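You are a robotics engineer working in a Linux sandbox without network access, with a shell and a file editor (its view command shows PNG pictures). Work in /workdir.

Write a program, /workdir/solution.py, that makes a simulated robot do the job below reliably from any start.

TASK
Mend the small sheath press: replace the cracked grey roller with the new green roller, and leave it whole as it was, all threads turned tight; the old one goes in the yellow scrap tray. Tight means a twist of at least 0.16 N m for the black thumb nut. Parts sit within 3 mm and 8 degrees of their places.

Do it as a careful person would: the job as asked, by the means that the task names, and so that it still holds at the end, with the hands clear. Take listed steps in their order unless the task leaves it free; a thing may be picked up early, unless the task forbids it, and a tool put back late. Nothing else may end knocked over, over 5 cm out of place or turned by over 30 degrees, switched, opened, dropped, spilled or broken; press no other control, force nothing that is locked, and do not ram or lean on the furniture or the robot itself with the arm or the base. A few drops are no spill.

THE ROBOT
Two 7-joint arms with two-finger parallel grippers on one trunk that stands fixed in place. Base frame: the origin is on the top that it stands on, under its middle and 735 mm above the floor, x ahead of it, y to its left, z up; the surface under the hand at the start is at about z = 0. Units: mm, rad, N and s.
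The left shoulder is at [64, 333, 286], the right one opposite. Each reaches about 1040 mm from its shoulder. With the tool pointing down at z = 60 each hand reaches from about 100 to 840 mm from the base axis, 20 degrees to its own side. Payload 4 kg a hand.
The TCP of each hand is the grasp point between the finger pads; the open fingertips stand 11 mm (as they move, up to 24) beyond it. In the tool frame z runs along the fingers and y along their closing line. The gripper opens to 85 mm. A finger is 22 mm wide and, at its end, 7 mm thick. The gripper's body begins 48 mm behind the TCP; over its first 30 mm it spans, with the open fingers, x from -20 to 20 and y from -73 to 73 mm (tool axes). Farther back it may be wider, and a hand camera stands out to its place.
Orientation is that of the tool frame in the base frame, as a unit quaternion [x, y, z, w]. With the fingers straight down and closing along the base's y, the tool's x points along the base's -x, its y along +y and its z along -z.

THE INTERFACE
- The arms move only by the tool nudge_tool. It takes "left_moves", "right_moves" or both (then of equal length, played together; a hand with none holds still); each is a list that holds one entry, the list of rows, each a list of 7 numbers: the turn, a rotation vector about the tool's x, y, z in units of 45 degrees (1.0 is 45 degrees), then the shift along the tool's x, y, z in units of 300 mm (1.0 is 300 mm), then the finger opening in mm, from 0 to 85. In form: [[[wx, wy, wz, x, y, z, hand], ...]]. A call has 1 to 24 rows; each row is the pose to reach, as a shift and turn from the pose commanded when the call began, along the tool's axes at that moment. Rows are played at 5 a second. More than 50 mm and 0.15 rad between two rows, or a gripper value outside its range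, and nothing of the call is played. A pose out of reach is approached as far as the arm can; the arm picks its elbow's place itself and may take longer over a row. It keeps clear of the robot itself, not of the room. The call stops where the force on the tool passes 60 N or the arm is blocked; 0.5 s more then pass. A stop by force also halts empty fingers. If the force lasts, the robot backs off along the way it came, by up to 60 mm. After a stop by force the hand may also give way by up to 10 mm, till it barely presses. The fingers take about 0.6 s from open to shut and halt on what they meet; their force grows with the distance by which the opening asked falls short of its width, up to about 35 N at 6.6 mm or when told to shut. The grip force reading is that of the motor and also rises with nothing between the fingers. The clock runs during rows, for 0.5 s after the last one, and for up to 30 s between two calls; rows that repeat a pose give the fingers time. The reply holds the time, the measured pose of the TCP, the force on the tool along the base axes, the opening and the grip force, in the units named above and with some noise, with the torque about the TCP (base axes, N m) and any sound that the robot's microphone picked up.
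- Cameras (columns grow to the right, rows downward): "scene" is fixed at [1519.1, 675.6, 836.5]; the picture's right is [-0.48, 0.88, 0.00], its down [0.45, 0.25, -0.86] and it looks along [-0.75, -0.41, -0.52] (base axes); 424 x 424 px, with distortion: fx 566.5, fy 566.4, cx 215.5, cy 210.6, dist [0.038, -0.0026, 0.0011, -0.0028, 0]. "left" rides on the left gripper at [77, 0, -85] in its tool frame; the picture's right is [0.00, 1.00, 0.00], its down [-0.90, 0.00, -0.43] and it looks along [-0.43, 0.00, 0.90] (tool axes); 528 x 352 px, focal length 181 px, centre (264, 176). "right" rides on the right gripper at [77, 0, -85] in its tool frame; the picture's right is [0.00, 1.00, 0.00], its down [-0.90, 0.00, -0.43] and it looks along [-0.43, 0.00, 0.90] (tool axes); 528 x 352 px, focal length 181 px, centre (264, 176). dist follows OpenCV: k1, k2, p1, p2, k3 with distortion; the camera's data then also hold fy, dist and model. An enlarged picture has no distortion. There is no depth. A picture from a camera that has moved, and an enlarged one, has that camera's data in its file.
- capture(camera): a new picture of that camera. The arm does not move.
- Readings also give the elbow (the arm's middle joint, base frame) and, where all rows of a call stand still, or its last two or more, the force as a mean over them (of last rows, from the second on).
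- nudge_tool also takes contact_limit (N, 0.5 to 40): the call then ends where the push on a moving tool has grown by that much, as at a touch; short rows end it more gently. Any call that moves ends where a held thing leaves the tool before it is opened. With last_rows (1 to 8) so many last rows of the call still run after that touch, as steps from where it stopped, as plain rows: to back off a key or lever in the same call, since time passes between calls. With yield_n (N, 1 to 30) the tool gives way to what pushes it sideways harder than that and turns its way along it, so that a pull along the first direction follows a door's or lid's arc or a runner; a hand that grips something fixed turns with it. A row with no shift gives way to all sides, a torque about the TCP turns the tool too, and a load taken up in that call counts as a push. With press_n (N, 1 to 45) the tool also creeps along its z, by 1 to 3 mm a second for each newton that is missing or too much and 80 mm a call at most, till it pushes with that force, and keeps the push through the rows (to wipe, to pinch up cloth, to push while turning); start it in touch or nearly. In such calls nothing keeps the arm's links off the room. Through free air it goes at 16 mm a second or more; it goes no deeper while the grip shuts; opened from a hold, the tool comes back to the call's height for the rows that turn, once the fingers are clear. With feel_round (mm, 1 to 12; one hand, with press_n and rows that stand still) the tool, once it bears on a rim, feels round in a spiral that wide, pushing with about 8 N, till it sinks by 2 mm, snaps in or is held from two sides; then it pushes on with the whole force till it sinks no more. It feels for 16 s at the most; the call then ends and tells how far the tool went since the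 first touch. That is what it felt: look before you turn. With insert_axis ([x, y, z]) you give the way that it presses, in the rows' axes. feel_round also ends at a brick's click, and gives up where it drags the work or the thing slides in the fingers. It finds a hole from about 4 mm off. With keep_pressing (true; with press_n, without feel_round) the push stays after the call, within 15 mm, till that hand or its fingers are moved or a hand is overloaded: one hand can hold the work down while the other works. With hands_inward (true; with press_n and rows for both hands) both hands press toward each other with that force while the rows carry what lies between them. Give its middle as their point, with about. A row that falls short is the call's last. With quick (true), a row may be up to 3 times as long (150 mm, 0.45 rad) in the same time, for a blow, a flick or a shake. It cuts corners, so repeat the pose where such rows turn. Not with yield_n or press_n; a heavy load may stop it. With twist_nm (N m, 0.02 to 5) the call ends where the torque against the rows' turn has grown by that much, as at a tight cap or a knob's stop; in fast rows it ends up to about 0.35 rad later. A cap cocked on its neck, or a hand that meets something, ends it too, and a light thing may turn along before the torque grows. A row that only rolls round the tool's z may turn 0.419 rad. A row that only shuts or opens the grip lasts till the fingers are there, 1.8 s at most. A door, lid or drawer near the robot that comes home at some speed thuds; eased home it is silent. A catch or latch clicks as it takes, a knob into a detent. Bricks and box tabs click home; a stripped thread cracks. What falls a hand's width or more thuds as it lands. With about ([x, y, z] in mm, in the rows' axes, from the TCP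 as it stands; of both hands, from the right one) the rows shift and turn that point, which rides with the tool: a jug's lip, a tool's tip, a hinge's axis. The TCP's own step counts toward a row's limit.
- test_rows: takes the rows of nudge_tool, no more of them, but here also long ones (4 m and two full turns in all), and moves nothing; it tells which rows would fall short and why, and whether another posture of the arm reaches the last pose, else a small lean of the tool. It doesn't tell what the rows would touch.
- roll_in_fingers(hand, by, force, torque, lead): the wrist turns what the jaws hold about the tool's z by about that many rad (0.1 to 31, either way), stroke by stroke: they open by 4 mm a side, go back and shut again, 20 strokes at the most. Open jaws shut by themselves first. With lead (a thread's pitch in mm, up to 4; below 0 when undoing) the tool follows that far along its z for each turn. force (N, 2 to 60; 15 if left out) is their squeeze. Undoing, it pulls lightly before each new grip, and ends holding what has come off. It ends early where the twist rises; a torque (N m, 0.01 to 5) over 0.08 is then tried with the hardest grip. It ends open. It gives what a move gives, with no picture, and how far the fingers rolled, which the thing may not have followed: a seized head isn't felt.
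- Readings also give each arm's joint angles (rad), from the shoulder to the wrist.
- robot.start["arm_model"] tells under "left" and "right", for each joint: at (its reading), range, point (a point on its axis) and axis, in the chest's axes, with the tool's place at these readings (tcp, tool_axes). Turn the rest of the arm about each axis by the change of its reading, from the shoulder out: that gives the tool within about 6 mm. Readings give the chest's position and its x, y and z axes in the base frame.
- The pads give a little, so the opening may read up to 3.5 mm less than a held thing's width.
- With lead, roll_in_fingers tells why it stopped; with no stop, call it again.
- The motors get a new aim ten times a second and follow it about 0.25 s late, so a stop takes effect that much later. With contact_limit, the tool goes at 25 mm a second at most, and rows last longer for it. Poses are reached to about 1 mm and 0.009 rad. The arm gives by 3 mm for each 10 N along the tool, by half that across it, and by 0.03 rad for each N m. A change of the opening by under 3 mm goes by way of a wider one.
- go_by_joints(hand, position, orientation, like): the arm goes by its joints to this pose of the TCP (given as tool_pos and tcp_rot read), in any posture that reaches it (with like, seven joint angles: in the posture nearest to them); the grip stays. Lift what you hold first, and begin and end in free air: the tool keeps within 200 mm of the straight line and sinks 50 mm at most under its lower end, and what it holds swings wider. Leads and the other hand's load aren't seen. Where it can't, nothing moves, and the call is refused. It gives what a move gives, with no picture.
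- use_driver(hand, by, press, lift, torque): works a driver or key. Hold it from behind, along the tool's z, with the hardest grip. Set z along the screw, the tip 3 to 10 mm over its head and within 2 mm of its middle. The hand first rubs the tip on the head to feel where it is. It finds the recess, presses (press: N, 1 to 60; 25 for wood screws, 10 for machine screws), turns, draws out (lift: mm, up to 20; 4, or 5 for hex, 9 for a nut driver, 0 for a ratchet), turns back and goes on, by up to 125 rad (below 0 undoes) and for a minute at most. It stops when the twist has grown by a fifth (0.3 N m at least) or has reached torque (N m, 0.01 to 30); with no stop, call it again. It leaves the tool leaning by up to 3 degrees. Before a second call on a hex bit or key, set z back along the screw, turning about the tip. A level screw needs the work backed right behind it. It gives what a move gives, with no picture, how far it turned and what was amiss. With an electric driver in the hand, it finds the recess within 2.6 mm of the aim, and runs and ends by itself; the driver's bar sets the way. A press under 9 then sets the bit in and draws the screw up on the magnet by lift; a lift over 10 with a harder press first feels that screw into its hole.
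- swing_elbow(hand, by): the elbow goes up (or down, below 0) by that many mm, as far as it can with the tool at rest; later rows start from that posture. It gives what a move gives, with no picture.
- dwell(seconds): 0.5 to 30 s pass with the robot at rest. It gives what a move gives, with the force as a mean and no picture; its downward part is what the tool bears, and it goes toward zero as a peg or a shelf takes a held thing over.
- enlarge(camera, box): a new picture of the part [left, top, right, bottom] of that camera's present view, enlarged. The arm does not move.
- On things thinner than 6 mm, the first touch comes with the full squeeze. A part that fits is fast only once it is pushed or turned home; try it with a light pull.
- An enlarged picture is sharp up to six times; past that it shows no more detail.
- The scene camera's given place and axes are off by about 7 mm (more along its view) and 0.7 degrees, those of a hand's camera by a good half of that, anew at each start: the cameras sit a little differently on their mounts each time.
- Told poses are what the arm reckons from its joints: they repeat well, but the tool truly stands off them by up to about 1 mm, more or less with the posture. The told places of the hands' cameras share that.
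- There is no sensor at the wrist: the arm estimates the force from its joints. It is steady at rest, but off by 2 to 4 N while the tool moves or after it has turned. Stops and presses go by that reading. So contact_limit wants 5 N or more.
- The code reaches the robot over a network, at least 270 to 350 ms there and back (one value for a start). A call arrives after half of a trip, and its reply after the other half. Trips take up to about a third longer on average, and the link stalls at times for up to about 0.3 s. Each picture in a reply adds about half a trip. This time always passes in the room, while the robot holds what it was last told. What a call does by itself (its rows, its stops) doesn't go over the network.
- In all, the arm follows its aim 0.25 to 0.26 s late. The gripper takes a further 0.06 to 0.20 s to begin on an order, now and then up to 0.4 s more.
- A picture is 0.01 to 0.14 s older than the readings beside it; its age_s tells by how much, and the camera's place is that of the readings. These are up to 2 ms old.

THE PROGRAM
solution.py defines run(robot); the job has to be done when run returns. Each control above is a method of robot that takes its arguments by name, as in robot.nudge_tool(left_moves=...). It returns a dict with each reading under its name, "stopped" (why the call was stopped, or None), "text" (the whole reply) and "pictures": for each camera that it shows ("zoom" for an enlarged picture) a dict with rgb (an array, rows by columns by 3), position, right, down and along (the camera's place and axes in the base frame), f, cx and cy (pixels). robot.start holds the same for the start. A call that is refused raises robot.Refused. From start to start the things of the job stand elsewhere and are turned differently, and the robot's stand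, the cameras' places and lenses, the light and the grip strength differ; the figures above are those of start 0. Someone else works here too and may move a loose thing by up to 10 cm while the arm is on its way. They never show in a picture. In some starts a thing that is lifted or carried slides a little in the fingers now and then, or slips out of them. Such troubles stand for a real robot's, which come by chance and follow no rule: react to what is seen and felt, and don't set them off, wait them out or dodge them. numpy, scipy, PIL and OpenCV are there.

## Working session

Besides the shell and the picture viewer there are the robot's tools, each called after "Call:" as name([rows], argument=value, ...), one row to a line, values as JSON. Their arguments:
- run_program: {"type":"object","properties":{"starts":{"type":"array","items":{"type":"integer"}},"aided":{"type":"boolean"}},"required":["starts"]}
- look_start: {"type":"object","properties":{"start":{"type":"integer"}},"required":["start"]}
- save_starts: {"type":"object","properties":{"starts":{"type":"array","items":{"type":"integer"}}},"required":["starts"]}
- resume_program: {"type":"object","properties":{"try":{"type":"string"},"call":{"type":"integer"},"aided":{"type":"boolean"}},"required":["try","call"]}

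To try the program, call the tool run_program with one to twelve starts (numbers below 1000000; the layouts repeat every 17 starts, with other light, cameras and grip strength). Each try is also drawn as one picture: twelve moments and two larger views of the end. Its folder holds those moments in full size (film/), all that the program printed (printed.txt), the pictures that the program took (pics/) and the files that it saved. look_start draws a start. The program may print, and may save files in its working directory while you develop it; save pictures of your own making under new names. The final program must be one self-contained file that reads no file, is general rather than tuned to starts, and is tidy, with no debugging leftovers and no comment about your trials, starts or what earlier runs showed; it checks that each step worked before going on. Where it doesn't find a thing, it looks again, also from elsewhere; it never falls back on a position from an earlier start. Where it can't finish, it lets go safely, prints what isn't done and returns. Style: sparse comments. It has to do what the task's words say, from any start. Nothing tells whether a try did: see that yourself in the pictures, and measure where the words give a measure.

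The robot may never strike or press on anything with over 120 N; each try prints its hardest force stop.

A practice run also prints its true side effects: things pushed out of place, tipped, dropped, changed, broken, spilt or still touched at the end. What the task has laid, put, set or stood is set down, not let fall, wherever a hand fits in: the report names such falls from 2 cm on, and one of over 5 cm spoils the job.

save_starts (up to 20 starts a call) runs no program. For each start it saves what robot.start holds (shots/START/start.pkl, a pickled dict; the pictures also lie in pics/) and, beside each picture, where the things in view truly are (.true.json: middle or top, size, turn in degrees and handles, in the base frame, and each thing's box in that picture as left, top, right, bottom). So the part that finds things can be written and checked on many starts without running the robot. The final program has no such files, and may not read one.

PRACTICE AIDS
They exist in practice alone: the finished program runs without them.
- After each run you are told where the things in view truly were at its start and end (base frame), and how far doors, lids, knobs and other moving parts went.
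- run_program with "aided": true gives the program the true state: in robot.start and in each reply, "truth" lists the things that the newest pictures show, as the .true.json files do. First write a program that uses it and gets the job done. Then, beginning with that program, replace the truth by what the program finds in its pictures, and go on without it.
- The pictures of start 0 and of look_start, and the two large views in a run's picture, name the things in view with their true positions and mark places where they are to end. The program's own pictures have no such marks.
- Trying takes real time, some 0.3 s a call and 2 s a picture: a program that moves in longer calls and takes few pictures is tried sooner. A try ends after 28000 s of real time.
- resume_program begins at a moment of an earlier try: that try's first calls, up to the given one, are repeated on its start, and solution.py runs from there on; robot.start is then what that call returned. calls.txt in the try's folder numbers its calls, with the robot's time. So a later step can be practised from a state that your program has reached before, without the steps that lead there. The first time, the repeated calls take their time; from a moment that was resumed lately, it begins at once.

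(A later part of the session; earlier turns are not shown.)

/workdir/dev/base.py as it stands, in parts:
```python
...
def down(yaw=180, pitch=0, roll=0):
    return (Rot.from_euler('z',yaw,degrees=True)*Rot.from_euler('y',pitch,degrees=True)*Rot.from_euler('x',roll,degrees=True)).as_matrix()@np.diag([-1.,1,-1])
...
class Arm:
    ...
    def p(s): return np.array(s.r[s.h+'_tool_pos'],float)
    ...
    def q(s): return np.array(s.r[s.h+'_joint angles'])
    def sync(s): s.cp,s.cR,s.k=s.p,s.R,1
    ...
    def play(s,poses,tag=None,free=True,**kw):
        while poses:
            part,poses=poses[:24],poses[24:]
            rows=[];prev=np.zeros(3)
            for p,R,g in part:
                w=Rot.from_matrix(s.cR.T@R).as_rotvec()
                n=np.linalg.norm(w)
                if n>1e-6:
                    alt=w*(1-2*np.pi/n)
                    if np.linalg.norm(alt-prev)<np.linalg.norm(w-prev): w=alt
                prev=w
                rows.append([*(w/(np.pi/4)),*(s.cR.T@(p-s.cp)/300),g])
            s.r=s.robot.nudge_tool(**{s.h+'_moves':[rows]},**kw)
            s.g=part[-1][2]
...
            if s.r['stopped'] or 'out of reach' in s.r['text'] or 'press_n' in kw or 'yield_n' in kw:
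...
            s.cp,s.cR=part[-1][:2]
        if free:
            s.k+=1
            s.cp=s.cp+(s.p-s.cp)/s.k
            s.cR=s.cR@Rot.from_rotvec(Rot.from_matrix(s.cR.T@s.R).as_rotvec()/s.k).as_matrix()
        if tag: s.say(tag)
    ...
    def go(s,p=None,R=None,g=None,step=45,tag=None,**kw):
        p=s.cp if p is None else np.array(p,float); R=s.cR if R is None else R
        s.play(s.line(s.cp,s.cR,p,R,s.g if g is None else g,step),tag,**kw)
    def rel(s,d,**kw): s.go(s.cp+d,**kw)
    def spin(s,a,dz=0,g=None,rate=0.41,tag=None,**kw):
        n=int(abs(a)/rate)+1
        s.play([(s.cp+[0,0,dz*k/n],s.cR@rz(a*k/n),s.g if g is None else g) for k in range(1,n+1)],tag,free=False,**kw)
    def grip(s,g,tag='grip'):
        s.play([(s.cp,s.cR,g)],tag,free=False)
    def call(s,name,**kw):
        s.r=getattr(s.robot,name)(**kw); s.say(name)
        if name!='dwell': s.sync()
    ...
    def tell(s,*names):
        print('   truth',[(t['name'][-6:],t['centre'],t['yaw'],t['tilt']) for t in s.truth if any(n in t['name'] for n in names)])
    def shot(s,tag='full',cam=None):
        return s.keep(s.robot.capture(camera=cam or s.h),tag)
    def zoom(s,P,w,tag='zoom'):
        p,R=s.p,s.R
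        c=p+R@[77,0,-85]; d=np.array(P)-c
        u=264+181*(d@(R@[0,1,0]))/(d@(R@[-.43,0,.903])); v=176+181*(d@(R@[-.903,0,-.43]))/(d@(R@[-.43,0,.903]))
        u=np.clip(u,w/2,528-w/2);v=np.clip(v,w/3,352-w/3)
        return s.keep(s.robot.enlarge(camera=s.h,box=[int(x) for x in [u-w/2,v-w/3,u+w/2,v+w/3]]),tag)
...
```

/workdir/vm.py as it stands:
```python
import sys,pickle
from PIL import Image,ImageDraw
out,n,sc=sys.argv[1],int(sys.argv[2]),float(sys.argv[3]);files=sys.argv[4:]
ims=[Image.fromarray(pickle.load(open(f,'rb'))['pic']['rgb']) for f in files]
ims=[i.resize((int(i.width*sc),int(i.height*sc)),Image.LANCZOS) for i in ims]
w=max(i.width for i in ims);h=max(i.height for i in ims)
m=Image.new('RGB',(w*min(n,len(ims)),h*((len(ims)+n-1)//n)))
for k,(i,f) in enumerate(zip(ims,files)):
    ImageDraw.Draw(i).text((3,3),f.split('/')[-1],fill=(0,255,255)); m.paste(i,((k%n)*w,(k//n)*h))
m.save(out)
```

Call:
resume_program(try="007_start0", call=181, aided=true)

```text
start 0: the program ran to its end; ended at 693 s after 116 calls; force stops 0; side effects: mangle nut0 is still touched; picture: runs/008_start0/film.png
truly, at the start (base frame, mm): green roller middle [831.0, 156.0, 32.0], turned 174.0 degrees; brass bearing block middle [658.0, 179.0, 138.0], turned -180.0 degrees; red rubber spring middle [658.0, 180.0, 153.0], turned -180.0 degrees; brass bearing block middle [502.0, 179.0, 138.0], turned -180.0 degrees; red rubber spring middle [502.0, 180.0, 153.0], turned 180.0 degrees; top bar middle [580.0, 179.0, 168.0], turned 180.0 degrees; black thumb nut middle [695.0, 179.0, 182.0], turned -180.0 degrees; black thumb nut middle [465.0, 179.0, 182.0], turned -180.0 degrees; cracked grey roller middle [580.0, 178.0, 108.0], turned -180.0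 degrees; mangle scrap top [265.0, 169.0, 16.0], turned -180.0 degrees; sheath press leaflet middle [619.0, -134.0, 133.0], turned 163.0 degrees; yellow scrap tray middle [265.0, 168.0, 27.0], turned -180.0 degrees
truly, at the end (base frame, mm): green roller middle [579.0, 180.0, 108.0], turned -180.0 degrees; brass bearing block middle [657.0, 179.0, 138.0], turned -180.0 degrees; red rubber spring middle [657.0, 180.0, 153.0], turned 150.0 degrees; brass bearing block middle [483.0, 173.0, 138.0], turned -180.0 degrees; red rubber spring middle [472.0, 165.0, 145.0], turned -141.0 degrees; top bar middle [579.0, 179.0, 167.0], turned -180.0 degrees; black thumb nut middle [465.0, 178.0, 190.0], turned 78.0 degrees; black thumb nut middle [399.0, 320.0, 20.0], turned 1.0 degrees; cracked grey roller middle [280.0, 170.0, 43.0], turned -180.0 degrees; mangle scrap top [265.0, 168.0, 16.0], turned 180.0 degrees; small sheath press crank middle [566.0, 180.0, 67.0], turned to 327.0 degrees (shut 0.0, open 360.0); small sheath press middle [580.0, 191.0, 98.0], turned -180.0 degrees; repair work board middle [565.0, 211.0, 17.0], turned -180.0 degrees; yellow scrap tray middle [265.0, 168.0, 27.0], turned 180.0 degrees; sheath press leaflet middle [619.0, -134.0, 133.0], turned 163.0 degrees
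truly, parts that move: small sheath press crank turns from 0 (shut) to 360 (open) degrees: 293.8 at the start, 293.8 to 327.1 on the way, 327 at the end
4.7 [619.7 336.1  37.4] [180.   -0.1   0. ] F [-0.3, -2.3, -0.1] Tz 0.15 w 45.2 0.0 q7 -0.168 
grip 646.6 [619.8 336.4  37.9] [-179.9    0.     0. ] F [-2.2, -2.2, 1.3] Tz 0.27 w 25.9 34.7 q7 -0.166 
   truth [('op bar', [581.0, 180.0, 195.0], -180.0, 0)]
ins(3, 0) 655.1 [583.4 179.4 210.1] [180.    0.1   0. ] F [0.0, -0.6, -1.0] Tz -0.2 w 25.9 34.9 q7 -0.417 stopped in row 5 (left hand): the force on the tool changed 
   truth [('op bar', [584.0, 180.0, 189.0], -180.0, 0)]
ins(0, 3) 658.5 [579.9 181.8 210.4] [180.    0.1   0. ] F [-2.7, 0.4, -2.2] Tz 0.1 w 25.9 35.1 q7 -0.414 stopped in row 5 (left hand): the force on the tool changed 
   truth [('op bar', [581.0, 183.0, 189.0], -180.0, 0)]
ins(1.5, 0) 661.8 [580.3 178.9 209.5] [180.   -0.1   0. ] F [2.3, -0.9, -1.7] Tz 0.02 w 25.9 34.7 q7 -0.417 stopped in row 5 (left hand): the force on the tool changed 
   truth [('op bar', [581.0, 180.0, 189.0], -180.0, 0)]
ins(0, 0) 665.0 [580.1 178.9 208.9] [-179.9    0.     0. ] F [-0.8, -1.0, 0.5] Tz -0.08 w 25.9 34.9 q7 -0.417 stopped in row 4 (left hand): the force on the tool changed 
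   truth [('op bar', [581.0, 180.0, 188.0], -180.0, 0)]
grip 666.9 [581.  179.4 209.3] [-179.9    0.     0. ] F [0.6, -1.6, 2.3] Tz -0.09 w 45.2 0.1 q7 -0.415 
   truth [('spring', [657.0, 178.0, 153.0], 149.0, 1), ('spring', [472.0, 165.0, 145.0], -145.0, 58), ('op bar', [580.0, 179.0, 167.0], -180.0, 2)]
at 675.0 [449.9 321.6  39.5] [-179.9   -0.1   -0. ] F [0.7, 0.3, 0.6] Tz -0.11 w 50.4 0.0 q7 -0.222 
grip 676.9 [449.8 321.6  39.4] [-179.9   -0.1   -0. ] F [1.0, -0.2, 0.5] Tz -0.08 w 29.2 34.9 q7 -0.223 
   truth [('mb nut', [466.0, 181.0, 206.0], 78.0, 1), ('mb nut', [399.0, 320.0, 20.0], 1.0, 0)]
ins(3, 0) 685.5 [468.  179.3 211.7] [-179.9   -0.1   -0. ] F [-0.7, 1.1, -0.7] Tz 0.01 w 29.2 34.5 q7 -0.492 stopped in row 6 (left hand): the force on the tool changed 
   truth [('mb nut', [469.0, 180.0, 192.0], 78.0, 1), ('mb nut', [399.0, 320.0, 20.0], 1.0, 0)]
ins(0, 1.5) 688.9 [465.4 180.9 211.5] [-179.9   -0.1   -0. ] F [-0.2, -1.1, 1.9] Tz 0.23 w 29.2 34.0 q7 -0.49 stopped in row 5 (left hand): the force on the tool changed 
   truth [('mb nut', [466.0, 182.0, 192.0], 78.0, 1), ('mb nut', [399.0, 320.0, 20.0], 1.0, 0)]
ins(0, 0) 692.4 [464.3 177.7 209.1] [180.   0.   0.] F [0.2, -0.9, 0.6] Tz -0.09 w 29.2 34.0 q7 -0.499 stopped in row 6 (left hand): the force on the tool changed 
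   truth [('mb nut', [465.0, 178.0, 190.0], 78.0, 0), ('mb nut', [399.0, 320.0, 20.0], 1.0, 0)]
```

```bash
cd /workdir; d=$(ls -d runs/* | tail -1); cut -c1-260 $d/printed.txt | sed 's/stopped in row.*/STOP/'; tail -2 $d/calls.txt; python3 vm.py /tmp/a.png 3 1 $(ls $d/v*.pkl | grep -v '_ins' | head -15)
```

```text
['stopped', 'text', 'taken', 'truth', 'pictures']
at 538.5 [826.9 157.   44.3] [174.1  15.1   0.3] F [-1.0, 0.3, -1.4] Tz -0.12 w 59.9 0.0 q7 -0.262 
grip 540.6 [825.8 156.6  44.6] [174.1  14.7  -0.1] F [-2.4, -0.2, 0.2] Tz 0.03 w 40.0 34.6 q7 -0.262 
   truth [('roller', [831.0, 157.0, 83.0], 174.0, 1)]
set 548.3 [766.2 273.4  44.7] [179.9  14.8  -0.3] F [1.7, 0.3, -3.1] Tz -0.19 w 40.0 34.8 q7 -0.361 STOP
grip 550.4 [766.7 275.   44.5] [179.9  14.8  -0.3] F [1.7, -1.2, 0.4] Tz -0.12 w 59.9 0.0 q7 -0.36 
over 553.3 [770.5 276.4 111.1] [-180.     0.5    0.2] F [-0.6, -1.4, -1.5] Tz -0.01 w 59.9 0.1 q7 -0.133 
   truth [('roller', [771.0, 274.0, 32.0], 179.0, 1)]
at 557.2 [770.2 275.3  44.8] [179.    0.2   0.1] F [-0.5, -0.5, -0.2] Tz -0.12 w 59.9 0.1 q7 -0.136 
grip 559.3 [770.7 274.5  46. ] [178.9   0.2   0.2] F [-4.4, -0.3, 3.9] Tz -0.08 w 40.0 33.9 q7 -0.133 
   truth [('roller', [771.0, 275.0, 81.0], 179.0, 1)]
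   truth [('roller', [581.0, 180.0, 152.0], -180.0, 1)]
ins3 570.0 [583.5 178.3 152. ] [179.8  -0.1   0.1] F [0.2, -1.0, -2.2] Tz -0.31 w 40.0 34.7 q7 -0.447 STOP
   truth [('roller', [584.0, 179.0, 138.0], -180.0, 1)]
ins1.5 573.6 [581.  178.9 152.1] [179.9   0.    0. ] F [-2.3, -0.3, -1.7] Tz -0.15 w 40.0 34.3 q7 -0.447 STOP
   truth [('roller', [581.0, 180.0, 138.0], -180.0, 2)]
ins-1.5 579.0 [579.  178.7 126.9] [179.8  -0.1   0.1] F [1.2, -2.7, -4.6] Tz -0.09 w 40.0 34.9 q7 -0.454 STOP
   truth [('roller', [579.0, 179.0, 113.0], -180.0, 1)]
ins0 584.8 [579.8 178.6 131.9] [179.9  -0.2   0. ] F [0.7, -2.6, -4.3] Tz -0.12 w 40.0 34.6 q7 -0.447 STOP
   truth [('roller', [580.0, 179.0, 118.0], -180.0, 1)]
grip 586.6 [580.3 179.8 132.9] [179.9  -0.2   0. ] F [-0.2, -0.2, -0.5] Tz 0.04 w 59.9 0.1 q7 -0.445 
   truth [('roller', [580.0, 180.0, 108.0], -180.0, 5)]
at 595.5 [401.6 250.2  50.5] [179.9  -0.3   0. ] F [0.8, -0.4, 1.3] Tz 0.09 w 50.0 0.1 q7 -0.489 
grip 596.9 [401.4 250.3  50.3] [179.9  -0.2   0. ] F [0.9, -0.3, 1.6] Tz 0.11 w 32.0 34.2 q7 -0.49 
   truth [(' block', [419.0, 96.0, 33.0], -180.0, 0), (' block', [501.0, 180.0, 159.0], 180.0, 0)]
ins(2.5, 0) 606.4 [504.9 179.3 168.2] [179.9  -0.2   0. ] F [-0.7, 0.0, 0.6] Tz 0.26 w 32.0 34.1 q7 -0.497 STOP
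ins(0, 2.5) 609.1 [502.5 181.3 168.1] [179.9  -0.2   0. ] F [-0.1, -0.3, -0.6] Tz -0.11 w 32.0 35.2 q7 -0.494 STOP
ins(0, 0) 611.9 [501.1 179.3 168.2] [179.9  -0.2   0. ] F [0.8, -0.2, 0.9] Tz 0.18 w 32.0 34.5 q7 -0.499 STOP
grip 613.1 [501.2 179.2 168.2] [179.9  -0.2   0. ] F [1.2, -0.5, 0.3] Tz 0.21 w 48.4 0.1 q7 -0.499 
   truth [(' block', [419.0, 96.0, 33.0], -180.0, 0), ('spring', [419.0, 96.0, 48.0], 171.0, 0), (' block', [483.0, 173.0, 138.0], -180.0, 58), ('spring', [472.0, 165.0, 146.0], -146.0, 58)]
at 620.2 [419.2  95.9  49.9] [180.   -0.1   0.1] F [0.1, 0.1, -0.6] Tz 0.21 w 50.4 0.1 q7 -0.852 
grip 622.2 [419.2  95.9  50.3] [180.   0.   0.] F [-0.4, 0.9, -0.3] Tz 0.15 w 32.0 34.7 q7 -0.852 
   truth [(' block', [658.0, 180.0, 158.0], 180.0, 0), (' block', [483.0, 173.0, 138.0], -180.0, 58)]
ins(-1.3, 0) 630.8 [656.8 179.3 168.1] [180.   0.   0.] F [-0.7, -0.2, 0.9] Tz 0.06 w 32.0 35.1 q7 -0.37 STOP
ins(0, -1.3) 633.6 [657.5 177.1 168. ] [180.   0.   0.] F [0.5, 0.7, 0.1] Tz -0.1 w 32.0 34.7 q7 -0.372 STOP
ins(0, 0) 636.4 [658.1 179.2 168. ] [180.   0.   0.] F [-1.4, 0.4, 1.4] Tz 0.05 w 32.0 34.9 q7 -0.367 STOP
grip 637.6 [658.2 179.1 168. ] [180.   0.   0.] F [-1.1, -0.1, 1.1] Tz 0.05 w 48.4 0.5 q7 -0.367 
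   truth [(' block', [657.0, 180.0, 138.0], -180.0, 6), ('spring', [656.0, 182.0, 153.0], 151.0, 5), (' block', [483.0, 173.0, 138.0], -180.0, 58), ('spring', [472.0, 166.0, 146.0], -146.0, 58)]
at 644.7 [619.7 336.1  37.4] [180.   -0.1   0. ] F [-0.3, -2.3, -0.1] Tz 0.15 w 45.2 0.0 q7 -0.168 
grip 646.6 [619.8 336.4  37.9] [-179.9    0.     0. ] F [-2.2, -2.2, 1.3] Tz 0.27 w 25.9 34.7 q7 -0.166 
   truth [('op bar', [581.0, 180.0, 195.0], -180.0, 0)]
ins(3, 0) 655.1 [583.4 179.4 210.1] [180.    0.1   0. ] F [0.0, -0.6, -1.0] Tz -0.2 w 25.9 34.9 q7 -0.417 STOP
   truth [('op bar', [584.0, 180.0, 189.0], -180.0, 0)]
ins(0, 3) 658.5 [579.9 181.8 210.4] [180.    0.1   0. ] F [-2.7, 0.4, -2.2] Tz 0.1 w 25.9 35.1 q7 -0.414 STOP
   truth [('op bar', [581.0, 183.0, 189.0], -180.0, 0)]
ins(1.5, 0) 661.8 [580.3 178.9 209.5] [180.   -0.1   0. ] F [2.3, -0.9, -1.7] Tz 0.02 w 25.9 34.7 q7 -0.417 STOP
   truth [('op bar', [581.0, 180.0, 189.0], -180.0, 0)]
ins(0, 0) 665.0 [580.1 178.9 208.9] [-179.9    0.     0. ] F [-0.8, -1.0, 0.5] Tz -0.08 w 25.9 34.9 q7 -0.417 STOP
   truth [('op bar', [581.0, 180.0, 188.0], -180.0, 0)]
grip 666.9 [581.  179.4 209.3] [-179.9    0.     0. ] F [0.6, -1.6, 2.3] Tz -0.09 w 45.2 0.1 q7 -0.415 
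   truth [('spring', [657.0, 178.0, 153.0], 149.0, 1), ('spring', [472.0, 165.0, 145.0], -145.0, 58), ('op bar', [580.0, 179.0, 167.0], -180.0, 2)]
at 675.0 [449.9 321.6  39.5] [-179.9   -0.1   -0. ] F [0.7, 0.3, 0.6] Tz -0.11 w 50.4 0.0 q7 -0.222 
grip 676.9 [449.8 321.6  39.4] [-179.9   -0.1   -0. ] F [1.0, -0.2, 0.5] Tz -0.08 w 29.2 34.9 q7 -0.223 
   truth [('mb nut', [466.0, 181.0, 206.0], 78.0, 1), ('mb nut', [399.0, 320.0, 20.0], 1.0, 0)]
ins(3, 0) 685.5 [468.  179.3 211.7] [-179.9   -0.1   -0. ] F [-0.7, 1.1, -0.7] Tz 0.01 w 29.2 34.5 q7 -0.492 STOP
   truth [('mb nut', [469.0, 180.0, 192.0], 78.0, 1), ('mb nut', [399.0, 320.0, 20.0], 1.0, 0)]
ins(0, 1.5) 688.9 [465.4 180.9 211.5] [-179.9   -0.1   -0. ] F [-0.2, -1.1, 1.9] Tz 0.23 w 29.2 34.0 q7 -0.49 STOP
   truth [('mb nut', [466.0, 182.0, 192.0], 78.0, 1), ('mb nut', [399.0, 320.0, 20.0], 1.0, 0)]
ins(0, 0) 692.4 [464.3 177.7 209.1] [180.   0.   0.] F [0.2, -0.9, 0.6] Tz -0.09 w 29.2 34.0 q7 -0.499 STOP
   truth [('mb nut', [465.0, 178.0, 190.0], 78.0, 0), ('mb nut', [399.0, 320.0, 20.0], 1.0, 0)]
296 692.4 s nudge_tool
297 692.7 s enlarge
```

View /tmp/a.png

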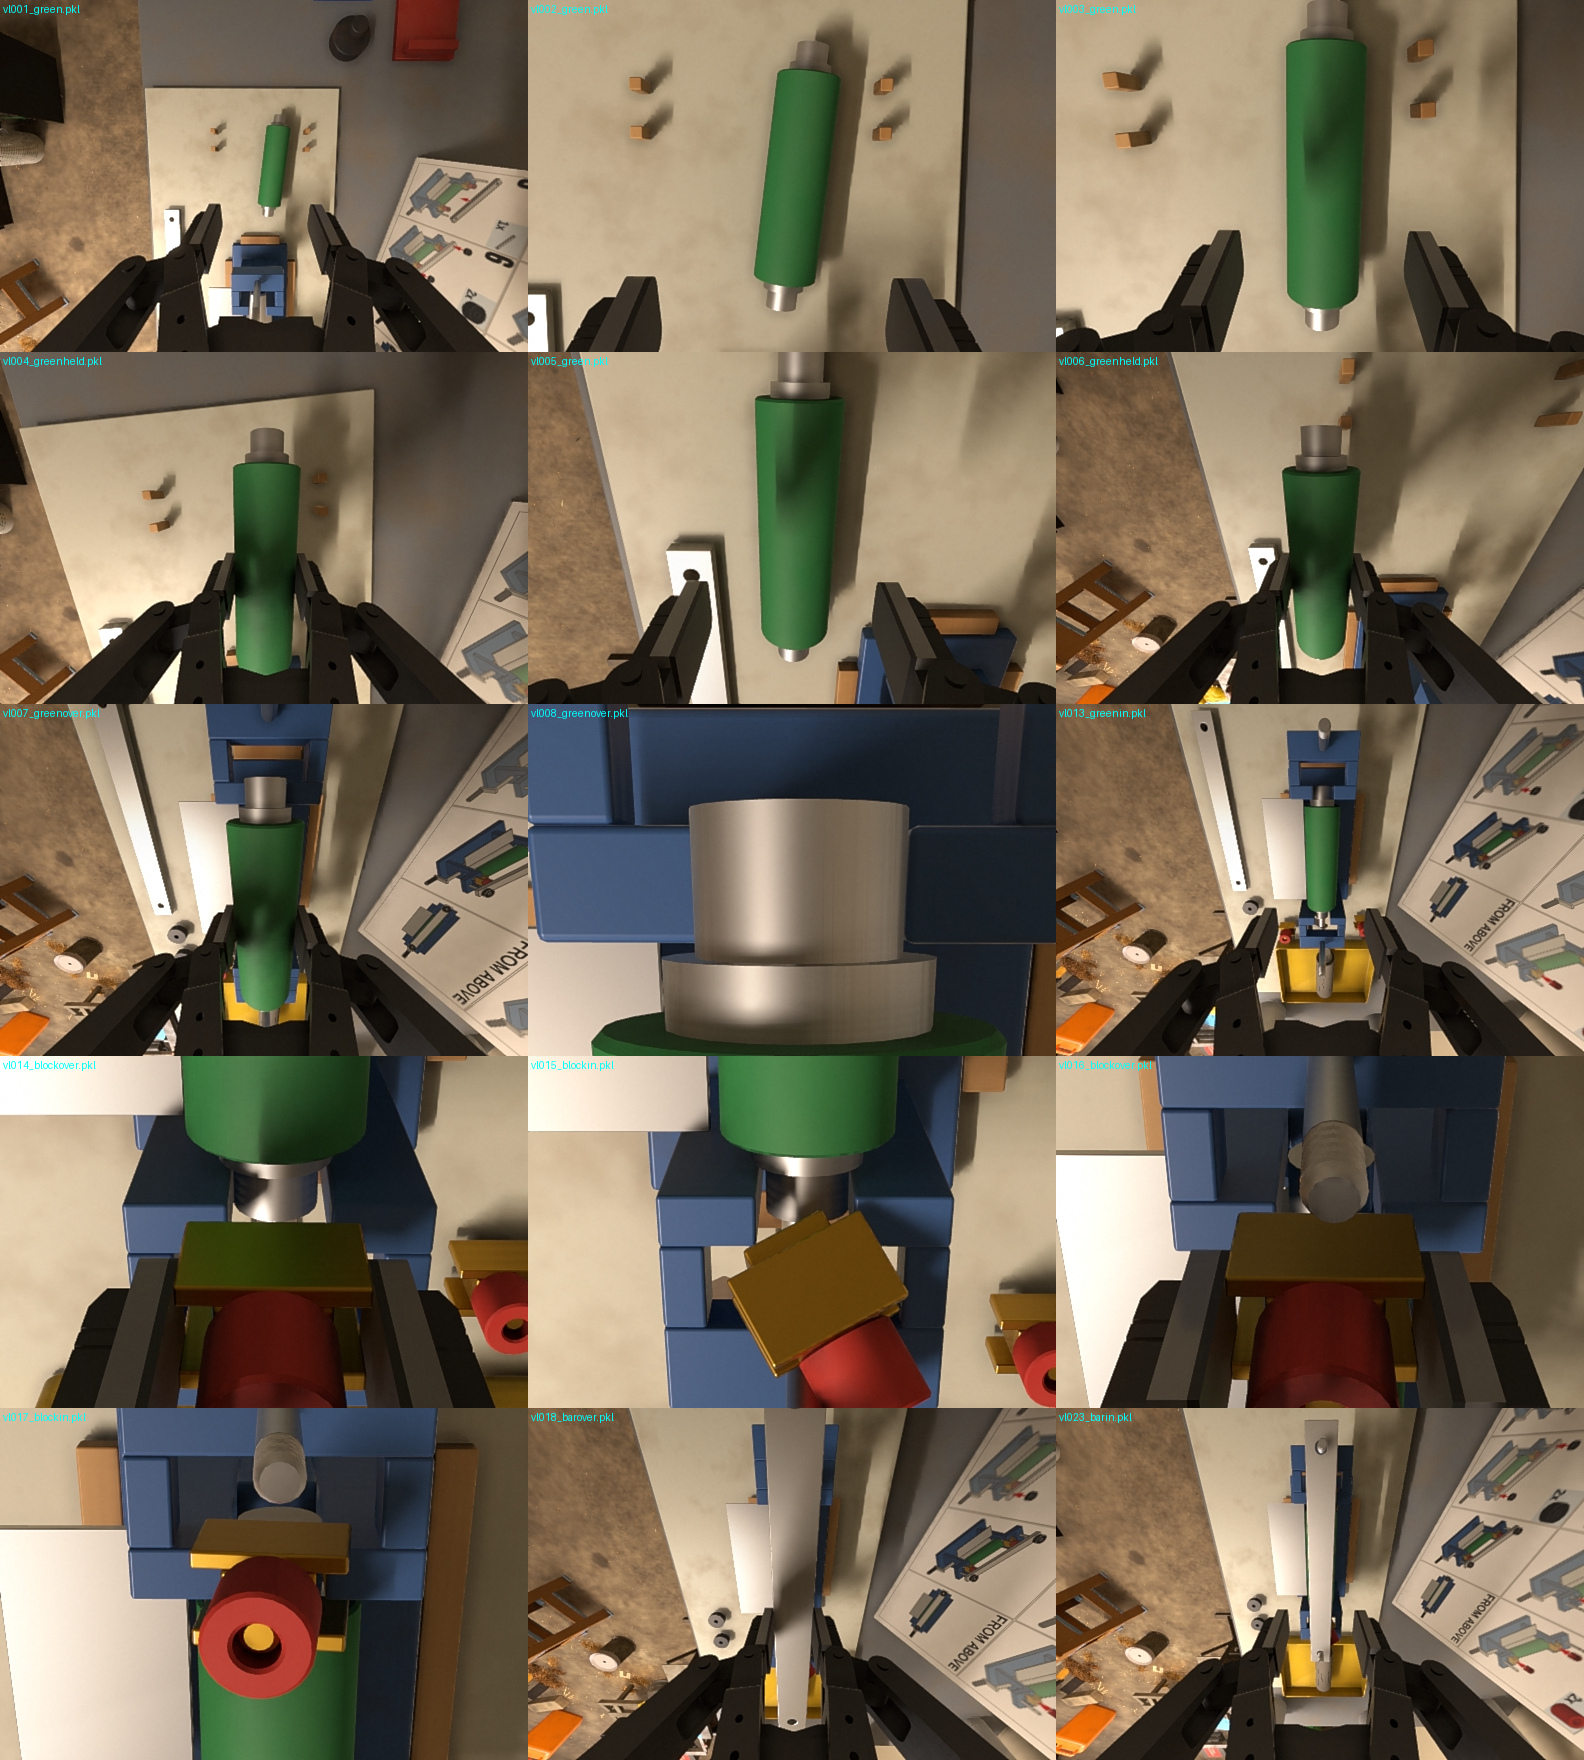

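```bash
cd /workdir; awk '$2>600 && $2<607' runs/008_start0/calls.txt
python3 - <<'E'
import re
s=open('dev/base.py').read()
s=s.replace("""            if s.r['stopped'] or 'out of reach' in s.r['text'] or 'press_n' in kw or 'yield_n' in kw:
                s.sync();break
""","""            if s.r['stopped'] and 'lies on the row' in s.r['stopped'] and 'twist_nm' not in kw and 'press_n' not in kw:
                d=part[-1][0]-s.cp
                s.cp=s.cp+d*((s.p-s.cp)@d)/(d@d); free=False; break
            if s.r['stopped'] or 'out of reach' in s.r['text'] or 'press_n' in kw or 'yield_n' in kw:
                s.sync();free=False;break
""").replace("l[:90]","l[:200]")
open('dev/base.py','w').write(s)
E
cat > dev/e6.py <<'E'
def run(robot):
    a=Arm(robot); a.g=0
    def lower(p,tag,lim=6,step=3):
        a.go(p,contact_limit=lim,step=step,tag=tag)
    def feel(n,w,tag):
        a.play([(a.cp,a.cR,0)]*2,tag,press_n=n,feel_round=w)
    def rub(n,pts,tag):
        a.play([(a.cp+[x,y,0],a.cR,0) for x,y in pts],tag,press_n=n)
    def up(z):
        a.go([a.cp[0],a.cp[1],z],step=5,contact_limit=15)
    R=down(180)
    x=502
    a.go([x,179,180],R)
    for d in [(0,1.5),(1.5,-2.5)]:
        a.go([x+d[0],179+d[1],172]);lower([x+d[0],179+d[1],148],f'ins{d}');feel(10,3,'feel');a.zoom([x,179,135],130,'felt');a.tell('block');up(175)
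    for d in [(0,1.0),(0,-2.5)]:
        a.go([x+d[0],179+d[1],172]);lower([x+d[0],179+d[1],148],f'ins{d}')
        rub(4,[(0,-np.sign(d[1])*k*0.3) for k in range(1,11)],'rub');lower(a.cp-[0,0,20],'on',10);a.zoom([x,179,135],130,'felt');a.tell('block');up(175)
    a.go([x,178.3,172]);lower([x,178.3,148],'ins');feel(10,3,'feel')
    if a.p[2]<158: a.grip(48)
    else: return
    a.rel([0,0,70]);a.zoom([x,179,140],100,'blockin');a.tell('block','spring')
    src=[419,95.2];x=658
    a.go([*src,240],g=50);a.go([*src,90]);lower([*src,50.5],'at',8,8);a.grip(0);a.go([*src,240]);a.go([x,179,240]);a.go([x,179,175])
    for d in [(2,0),(-2,1),(0,-0.7)]:
        up(175);a.go([x+d[0],179+d[1],172]);lower([x+d[0],179+d[1],148],f'ins{d}');feel(10,3,'feel');a.zoom([x,179,135],130,'felt');a.tell('block')
    if a.p[2]<158: a.grip(48)
    else: return
    a.rel([0,0,70]);a.zoom([x,179,140],100,'blockin');a.tell('block','spring')
    a.go([620,335,230],g=45);a.go([620,335,70]);lower([620,335,37.8],'at',8,8);a.grip(0);a.go([620,335,230]);a.go([580,179,230])
    for d in [(1.5,1),(-2,-2),(0,-0.8)]:
        up(216);a.go([580+d[0],179+d[1],216]);lower([580+d[0],179+d[1],183],f'ins{d}');feel(10,3,'feel');a.shot('ins');a.tell('bar')
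    if a.p[2]<192: a.grip(45)
    else: return
    a.rel([0,0,60]);a.shot('barin');a.tell('bar','spring','block')
    a.go([450,320.2,240],g=50);a.go([450,320.2,70]);lower([450,320.2,38.5],'at',8,8);a.grip(0);a.go([450,320.2,240]);a.go([465,179,240]);a.go([465,179,225]);a.zoom([465,179,190],110,'nutover');a.tell('nut')
    for d in [(2,1),(-1,-2)]:
        up(216);a.go([465+d[0],179+d[1],216]);lower([465+d[0],179+d[1],200],f'ins{d}',6,2);feel(8,3,'feel');a.zoom([465,179,190],110,'nutins');a.tell('nut')
    a.call('roll_in_fingers',hand='left',by=6.28,lead=1.5,torque=0.3);a.zoom([465,179,190],110,'nutins');a.tell('nut')
    for i in range(7):
        a.spin(-2.6-a.q[6],g=42,tag='back')
        a.grip(0,None)
        a.spin(5.6,dz=-1.5*5.6/6.283,tag='do',twist_nm=0.25)
        stop=a.r['stopped']
        a.zoom([465,179,190],110,'nutins');a.tell('nut','bar')
        a.grip(42,None)
        if stop and a.p[2]<203: break
    a.spin(-1-a.q[6],g=42,tag='back')
    a.call('roll_in_fingers',hand='left',by=6.28,lead=1.5,torque=0.3);a.zoom([465,179,190],110,'nutins');a.tell('nut','bar')
E
cat dev/base.py dev/e6.py > solution.py
```

```text
229 601.1 s nudge_tool
230 603.1 s nudge_tool
231 603.4 s enlarge
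232 604.6 s nudge_tool
233 606.4 s nudge_tool
```

Call:
resume_program(try="008_start0", call=231, aided=true)

```text
start 0: the program ran to its end; ended at 932 s after 136 calls; force stops 0; side effects: none; picture: runs/009_start0/film.png
truly, at the start (base frame, mm): green roller middle [831.0, 156.0, 32.0], turned 174.0 degrees; brass bearing block middle [658.0, 179.0, 138.0], turned -180.0 degrees; red rubber spring middle [658.0, 180.0, 153.0], turned -180.0 degrees; brass bearing block middle [502.0, 179.0, 138.0], turned -180.0 degrees; red rubber spring middle [502.0, 180.0, 153.0], turned 180.0 degrees; top bar middle [580.0, 179.0, 168.0], turned 180.0 degrees; black thumb nut middle [695.0, 179.0, 182.0], turned -180.0 degrees; black thumb nut middle [465.0, 179.0, 182.0], turned -180.0 degrees; cracked grey roller middle [580.0, 178.0, 108.0], turned -180.0 degrees; mangle scrap top [265.0, 169.0, 16.0], turned -180.0 degrees; sheath press leaflet middle [619.0, -134.0, 133.0], turned 163.0 degrees; yellow scrap tray middle [265.0, 168.0, 27.0], turned -180.0 degrees
truly, at the end (base frame, mm): green roller middle [581.0, 178.0, 108.0], turned -180.0 degrees; brass bearing block middle [661.0, 180.0, 140.0], turned -180.0 degrees; red rubber spring middle [665.0, 180.0, 155.0], turned 126.0 degrees; brass bearing block middle [502.0, 178.0, 139.0], turned -180.0 degrees; red rubber spring middle [501.0, 178.0, 154.0], turned -167.0 degrees; top bar middle [579.0, 179.0, 170.0], turned -180.0 degrees; black thumb nut middle [465.0, 178.0, 186.0], turned 114.0 degrees; black thumb nut middle [399.0, 320.0, 20.0], turned 1.0 degrees; cracked grey roller middle [280.0, 170.0, 43.0], turned -180.0 degrees; mangle scrap top [265.0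, 168.0, 16.0], turned 180.0 degrees; small sheath press crank middle [567.0, 180.0, 67.0], turned to 318.8 degrees (shut 0.0, open 360.0); small sheath press middle [580.0, 191.0, 98.0], turned -180.0 degrees; repair work board middle [565.0, 211.0, 17.0], turned -180.0 degrees; yellow scrap tray middle [265.0, 168.0, 27.0], turned 180.0 degrees; sheath press leaflet middle [619.0, -134.0, 133.0], turned 163.0 degrees
truly, parts that move: small sheath press crank turns from 0 (shut) to 360 (open) degrees: 309.6 at the start, 306.9 to 346.3 on the way, 318.8 at the end
 1), ('mb nut', [465.0, 178.0, 188.0], -27.0, 0), ('mb nut', [399.0, 320.0, 20.0], 1.0, 0)]
back 874.9 [466.  177.4 205. ] [-14.2   1.9   0.7] F [1.9, 0.6, 0.2] Tz 0.05 w 42.5 0.0 q7 -2.346 
do 878.0 [465.9 177.4 204.6] [-57.2   2.2  -0.2] F [-0.2, -0.5, -0.6] Tz 0.17 w 29.2 34.7 q7 -1.937 stopped in row 3 (left hand): the torque grew by the amount 
   truth [('op bar', [579.0, 178.0, 170.0], -180.0, 2), ('mb nut', [465.0, 178.0, 188.0], -70.0, 0), ('mb nut', [399.0, 320.0, 20.0], 1.0, 0)]
back 881.1 [465.9 176.7 204.2] [-19.1   2.    1.6] F [-1.8, -0.3, -0.6] Tz -0.01 w 41.9 0.0 q7 -2.302 
do 884.5 [466.1 176.7 204.5] [-65.9   2.7  -0.1] F [1.0, -1.6, 1.1] Tz 0.15 w 29.2 34.3 q7 -1.866 stopped in row 3 (left hand): the torque grew by the amount 
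   truth [('op bar', [579.0, 178.0, 170.0], -180.0, 2), ('mb nut', [465.0, 178.0, 188.0], -116.0, 0), ('mb nut', [399.0, 320.0, 20.0], 1.0, 0)]
back 887.7 [466.  176.8 205.2] [-23.5   2.1   2.1] F [1.2, -1.3, 0.1] Tz 0.02 w 41.9 0.1 q7 -2.246 
do 891.2 [466.  176.9 204.3] [-67.8   3.1  -0.1] F [0.9, 1.6, -0.4] Tz 0.18 w 30.1 35.3 q7 -1.833 stopped in row 3 (left hand): the torque grew by the amount 
   truth [('op bar', [579.0, 178.0, 170.0], -180.0, 2), ('mb nut', [465.0, 178.0, 188.0], -160.0, 0), ('mb nut', [399.0, 320.0, 20.0], 1.0, 0)]
back 894.3 [466.3 176.5 203.9] [-24.    2.2   2.6] F [-0.4, 1.2, 0.6] Tz -0.22 w 42.5 0.0 q7 -2.236 
do 897.5 [466.2 176.2 203.8] [-62.6   3.6   0.6] F [0.8, -0.5, -0.9] Tz 0.24 w 28.8 34.5 q7 -1.874 stopped in row 3 (left hand): the torque grew by the amount 
   truth [('op bar', [579.0, 178.0, 170.0], -180.0, 2), ('mb nut', [465.0, 178.0, 188.0], 162.0, 0), ('mb nut', [399.0, 320.0, 20.0], 1.0, 0)]
back 900.9 [466.1 176.1 203.3] [-21.2   2.5   3.3] F [1.1, 0.0, 0.1] Tz 0.19 w 41.9 0.0 q7 -2.246 
do 904.4 [466.3 175.9 203.3] [-62.1   4.3   0.9] F [-0.7, 0.1, -0.2] Tz 0.11 w 30.1 35.2 q7 -1.862 stopped in row 3 (left hand): the torque grew by the amount 
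   truth [('op bar', [579.0, 179.0, 170.0], -180.0, 1), ('mb nut', [465.0, 178.0, 187.0], 121.0, 0), ('mb nut', [399.0, 320.0, 20.0], 1.0, 0)]
back 907.6 [466.6 175.8 203.6] [-112.     3.7   -2.4] F [-0.6, -0.1, -4.2] Tz 0.48 w 42.5 0.1 q7 -1.414 
roll_in_fingers 931.1 [465.3 175.5 202.4] [68.4 -4.2  2.9] F [-1.4, -1.7, -1.1] Tz 0.28 w 43.9 0.0 q7 1.176  fingers rolled: 6.283 strokes: 3
   truth [('op bar', [579.0, 179.0, 170.0], -180.0, 1), ('mb nut', [465.0, 178.0, 186.0], 114.0, 0), ('mb nut', [399.0, 320.0, 20.0], 1.0, 0)]
```

```bash
cd /workdir; d=$(ls -d runs/* | tail -1); cut -c1-400 $d/printed.txt | sed 's/stopped in row.*changed/STOP/' | head -48; tail -2 $d/calls.txt
```

```text
ins(0, 1.5) 607.4 [501.  180.6 168. ] [179.9   0.2  -0.2] F [0.3, -0.8, 0.4] Tz -0.04 w 32.0 34.8 q7 -0.504 STOP 
feel 613.5 [500.2 177.  163. ] [-179.9    0.6   -0.1] F [1.4, 0.4, -1.2] Tz 0.03 w 32.0 35.3 q7 -0.517 stopped in row 2 (left hand): it sank and bears again, or is the left tool went since the first touch: [-1.1, -3.5, -5.1]
   truth [(' block', [419.0, 96.0, 33.0], -180.0, 0), (' block', [500.0, 178.0, 146.0], 180.0, 1)]
ins(1.5, -2.5) 618.1 [503.7 176.9 168.3] [-179.9    0.6   -0.1] F [-0.1, -1.0, 1.2] Tz -0.04 w 32.0 34.7 q7 -0.51 STOP 
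feel 623.5 [502.2 178.3 155.8] [-179.9    0.7    0.8] F [-0.6, -0.5, 0.5] Tz -0.02 w 32.0 34.7 q7 -0.499 stopped in row 2 (left hand): it sank and bears again, or is the left tool went since the first touch: [-1.7, 1.7, -12.3]
   truth [(' block', [419.0, 96.0, 33.0], -180.0, 0), (' block', [502.0, 179.0, 139.0], 180.0, 1)]
ins(0, 1.0) 628.3 [502.3 179.8 168.5] [-179.9    0.7    0.7] F [0.1, -1.2, 0.2] Tz -0.14 w 32.0 34.6 q7 -0.489 STOP 
rub 631.1 [502.2 177.3 165. ] [-179.8    0.7    0.6] F [-0.7, 1.3, 0.0] Tz -0.08 w 32.0 34.8 q7 -0.499 
on 633.2 [502.3 177.5 155.9] [-179.9    0.7    0.7] F [0.6, 1.1, -0.7] Tz -0.15 w 32.0 34.7 q7 -0.499 STOP 
   truth [(' block', [419.0, 96.0, 33.0], -180.0, 0), (' block', [502.0, 178.0, 139.0], -180.0, 1)]
ins(0, -2.5) 638.1 [501.6 176.4 168. ] [-179.9    0.7    0.7] F [-0.2, -1.1, 2.0] Tz -0.12 w 32.0 35.1 q7 -0.494 STOP 
rub 641.0 [501.3 178.8 164.9] [-179.9    0.8    0.9] F [0.4, -2.9, -1.2] Tz -0.01 w 32.0 34.9 q7 -0.487 
on 642.7 [502.4 178.9 162.8] [-179.9    0.7    0.8] F [-0.5, -0.4, 0.0] Tz -0.1 w 32.0 34.7 q7 -0.489 STOP 
   truth [(' block', [419.0, 96.0, 33.0], -180.0, 0), (' block', [502.0, 179.0, 146.0], -180.0, 1)]
ins 647.9 [502.1 177.7 155.9] [-179.9    0.7    0.7] F [-1.7, 0.4, -2.6] Tz -0.13 w 32.0 34.5 q7 -0.494 STOP 
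feel 665.2 [501.  179.3 156.1] [179.    2.4   3.4] F [-1.0, 1.6, 7.8] Tz -0.2 w 32.0 35.0 q7 -0.426  the left tool went since the first touch: [-1.2, 1.8, 0.1]
grip 666.8 [500.9 179.5 156. ] [179.    2.4   3.4] F [-0.4, -1.0, 0.5] Tz -0.12 w 48.4 0.0 q7 -0.426 
   truth [(' block', [419.0, 96.0, 33.0], -180.0, 0), ('spring', [419.0, 96.0, 48.0], 171.0, 0), (' block', [502.0, 180.0, 138.0], -180.0, 6), ('spring', [503.0, 182.0, 153.0], -163.0, 6)]
at 674.7 [418.7  94.8  50.1] [178.5   2.2   3.6] F [1.3, -0.4, 0.2] Tz -0.23 w 50.4 0.1 q7 -0.754 
grip 676.6 [418.6  94.9  50.1] [178.6   2.2   3.5] F [1.8, 0.3, 0.4] Tz -0.12 w 32.4 35.1 q7 -0.756 
ins(2, 0) 685.9 [660.  178.8 167.7] [178.5   2.2   3.5] F [0.7, 1.2, 1.8] Tz -0.06 w 32.4 35.0 q7 -0.311 STOP 
feel 695.5 [657.6 179.8 158.1] [179.3   1.9   3.3] F [1.9, 1.8, 2.4] Tz -0.08 w 32.4 35.2 q7 -0.321 stopped in row 2 (left hand): it sank and bears again, or is the left tool went since the first touch: [-2.6, 1.4, -9.6]
   truth [(' block', [658.0, 180.0, 142.0], 179.0, 1), (' block', [503.0, 179.0, 138.0], -180.0, 2)]
ins(-2, 1) 700.8 [656.6 180.2 162.7] [179.3   1.9   3.3] F [-1.3, -1.2, 0.8] Tz 0.18 w 32.0 34.7 q7 -0.318 STOP 
feel 711.5 [659.6 180.6 157.4] [-179.4   -0.     3.4] F [-1.3, -1.3, 0.2] Tz 0.02 w 32.0 34.7 q7 -0.326 stopped in row 2 (left hand): it sank and bears again, or is the left tool went since the first touch: [2.9, 0.4, -5.4]
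   truth [(' block', [659.0, 180.0, 141.0], -180.0, 5), (' block', [503.0, 179.0, 138.0], -180.0, 1)]
ins(0, -0.7) 716.5 [658.5 177.8 167. ] [-179.4    0.1    3.4] F [-1.1, -0.2, 1.0] Tz 0.22 w 32.0 35.0 q7 -0.33 STOP 
feel 722.0 [660.1 179.9 156.9] [-179.5   -1.2    3.3] F [-1.0, 0.2, 0.4] Tz 0.13 w 32.0 34.9 q7 -0.318 stopped in row 2 (left hand): it sank and bears again, or is the left tool went since the first touch: [1.1, 2.2, -10.2]
   truth [(' block', [659.0, 180.0, 141.0], -180.0, 7), (' block', [503.0, 179.0, 138.0], -180.0, 0)]
grip 723.9 [659.9 179.7 156.7] [-179.5   -1.3    3.3] F [-0.5, -0.7, -0.1] Tz 0.02 w 48.4 0.2 q7 -0.318 
   truth [(' block', [661.0, 178.0, 140.0], -180.0, 12), ('spring', [665.0, 178.0, 155.0], 179.0, 12), (' block', [502.0, 178.0, 138.0], -180.0, 2), ('spring', [503.0, 177.0, 153.0], -167.0, 2)]
at 731.3 [620.2 335.8  36.9] [-179.5   -1.4    3.3] F [-0.3, -1.3, 0.4] Tz 0.01 w 45.2 0.1 q7 -0.086 
grip 733.3 [620.1 335.6  37.9] [-179.5   -1.2    3.3] F [-1.0, -2.0, 1.2] Tz 0.1 w 25.9 34.2 q7 -0.087 
ins(1.5, 1) 741.1 [581.4 180.7 210.3] [-179.5   -1.3    3.3] F [0.0, 1.3, -1.5] Tz -0.14 w 25.9 35.0 q7 -0.361 STOP 
feel 745.7 [579.  179.  190.3] [-179.7   -1.2    3. ] F [-1.3, 2.2, 5.1] Tz -0.05 w 25.9 34.9 q7 -0.367 stopped in row 2 (left hand): it sank and bears again, or is the left tool went since the first touch: [-3.0, -0.9, -19.6]
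   truth [('op bar', [580.0, 179.0, 170.0], -180.0, 2)]
ins(-2, -2) 751.0 [577.9 176.7 209.9] [-179.7   -1.5    2.7] F [-0.7, 0.7, -2.1] Tz 0.24 w 25.9 34.7 q7 -0.368 STOP 
feel 756.0 [578.3 179.6 195.5] [-179.7   -0.6    3. ] F [-0.7, -0.4, 1.8] Tz -0.02 w 25.9 34.6 q7 -0.365 stopped in row 2 (left hand): it sank and bears again, or is the left tool went since the first touch: [0.2, 2.9, -14.3]
   truth [('op bar', [579.0, 179.0, 175.0], -180.0, 2)]
ins(0, -0.8) 762.0 [580.1 178.3 195.8] [-179.7   -0.5    3. ] F [1.4, -0.8, 2.8] Tz 0.37 w 25.9 35.3 q7 -0.363 STOP 
feel 774.7 [580.1 179.  189.6] [179.2  -1.7   2.6] F [-0.5, 1.7, -1.3] Tz 0.38 w 25.9 34.7 q7 -0.342 stopped in row 2 (left hand): it sank and bears again, or is the left tool went since the first touch: [-0.2, 0.6, -3.9]
   truth [('op bar', [581.0, 179.0, 170.0], 180.0, 3)]
grip 776.6 [580.3 179.  189.3] [179.3  -1.6   2.6] F [-0.6, 1.9, -0.4] Tz 0.27 w 45.5 0.1 q7 -0.344 
   truth [(' block', [661.0, 180.0, 140.0], -180.0, 12), ('spring', [665.0, 180.0, 155.0], 129.0, 12), (' block', [503.0, 179.0, 138.0], -180.0, 2), ('spring', [503.0, 180.0, 153.0], -167.0, 2), ('op bar', [580.0, 179.0, 170.0], -179.0, 2)]
at 784.1 [450.5 320.2  38.1] [179.3  -1.6   2.8] F [1.4, 2.1, 0.6] Tz -0.06 w 50.4 0.0 q7 -0.091 
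grip 786.1 [450.6 320.3  38.3] [179.3  -1.5   2.6] F [1.7, 1.5, 0.4] Tz -0.02 w 29.5 34.1 q7 -0.091 
   truth [('mb nut', [465.0, 179.0, 208.0], 78.0, 5), ('mb nut', [399.0, 320.0, 20.0], 1.0, 0)]
ins(2, 1) 797.0 [467.5 179.7 209.6] [179.3  -1.6   2.6] F [0.2, -0.4, 0.4] Tz 0.16 w 29.5 34.2 q7 -0.408 STOP 
366 931.1 s roll_in_fingers
367 931.4 s enlarge
```

```bash
cd /workdir; d=runs/009_start0; cut -c1-330 $d/printed.txt | sed 's/stopped in row.*changed/STOP/' | sed -n 49,62p; cat $d/calls.txt | sed -n '1p'; awk '$2>600 && $2<608' $d/calls.txt; python3 vm.py /tmp/a.png 3 1 $(ls $d/v*.pkl | sed -n '1p;4p;5p;6p;8p;9p;13p;14p;16p')
```

```text
feel 809.7 [465.  178.1 206.2] [179.1  -1.5   2.2] F [0.1, -0.4, 1.3] Tz -0.24 w 29.2 33.9 q7 -0.417 stopped in row 2 (left hand): it sank and bears again, or is the left tool went since the first touch: [-2.3, -1.4, -3.2]
   truth [('mb nut', [465.0, 178.0, 190.0], 76.0, 0), ('mb nut', [399.0, 320.0, 20.0], 1.0, 0)]
ins(-1, -2) 814.9 [465.2 178.1 206.2] [179.2  -1.4   2.2] F [1.3, 0.4, 2.1] Tz -0.12 w 29.2 34.1 q7 -0.419 STOP 
feel 832.3 [465.1 177.8 205.5] [176.7  -1.6   1.1] F [-0.8, 0.9, 7.0] Tz 0.08 w 28.8 33.2 q7 -0.394  the left tool went since the first touch: [0.2, -0.3, -0.6]
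   truth [('mb nut', [465.0, 178.0, 190.0], 72.0, 0), ('mb nut', [399.0, 320.0, 20.0], 1.0, 0)]
roll_in_fingers 855.5 [465.7 177.4 204.4] [-2.9  1.8 -1.1] F [-1.5, 2.8, 3.4] Tz -0.59 w 43.9 0.0 q7 2.365  fingers rolled: 6.283 strokes: 3
   truth [('mb nut', [465.0, 178.0, 189.0], 72.0, 0), ('mb nut', [399.0, 320.0, 20.0], 1.0, 0)]
back 860.8 [465.5 176.9 205. ] [-78.4  -0.6  -1.6] F [-1.7, 1.2, 0.8] Tz -0.22 w 42.5 0.1 q7 -1.239 
do 864.4 [465.1 177.3 204.5] [-143.7   -1.7   -0.9] F [-0.3, -2.9, 0.4] Tz 0.19 w 30.1 34.9 q7 -0.614 stopped in row 4 (left hand): the torque grew by the amount 
   truth [('op bar', [579.0, 178.0, 170.0], -180.0, 2), ('mb nut', [465.0, 178.0, 188.0], 7.0, 0), ('mb nut', [399.0, 320.0, 20.0], 1.0, 0)]
back 868.8 [465.3 177.2 204.2] [-29.6   1.7  -0.6] F [-0.8, -0.4, 3.6] Tz -0.23 w 42.5 0.1 q7 -2.073 
do 871.7 [465.9 177.6 204.6] [-64.    1.6  -1.1] F [2.0, 0.3, -1.6] Tz 0.22 w 29.5 34.9 q7 -1.74 stopped in row 3 (left hand): the torque grew by the amount 
   truth [('op bar', [579.0, 179.0, 170.0], -180.0, 1), ('mb nut', [465.0, 178.0, 188.0], -27.0, 0), ('mb nut', [399.0, 320.0, 20.0], 1.0, 0)]
back 874.9 [466.  177.4 205. ] [-14.2   1.9   0.7] F [1.9, 0.6, 0.2] Tz 0.05 w 42.5 0.0 q7 -2.346 
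1 3.3 s nudge_tool
229 601.1 s nudge_tool
230 603.1 s nudge_tool
231 603.4 s enlarge
232 604.7 s nudge_tool
233 605.8 s nudge_tool
234 607.4 s nudge_tool
```

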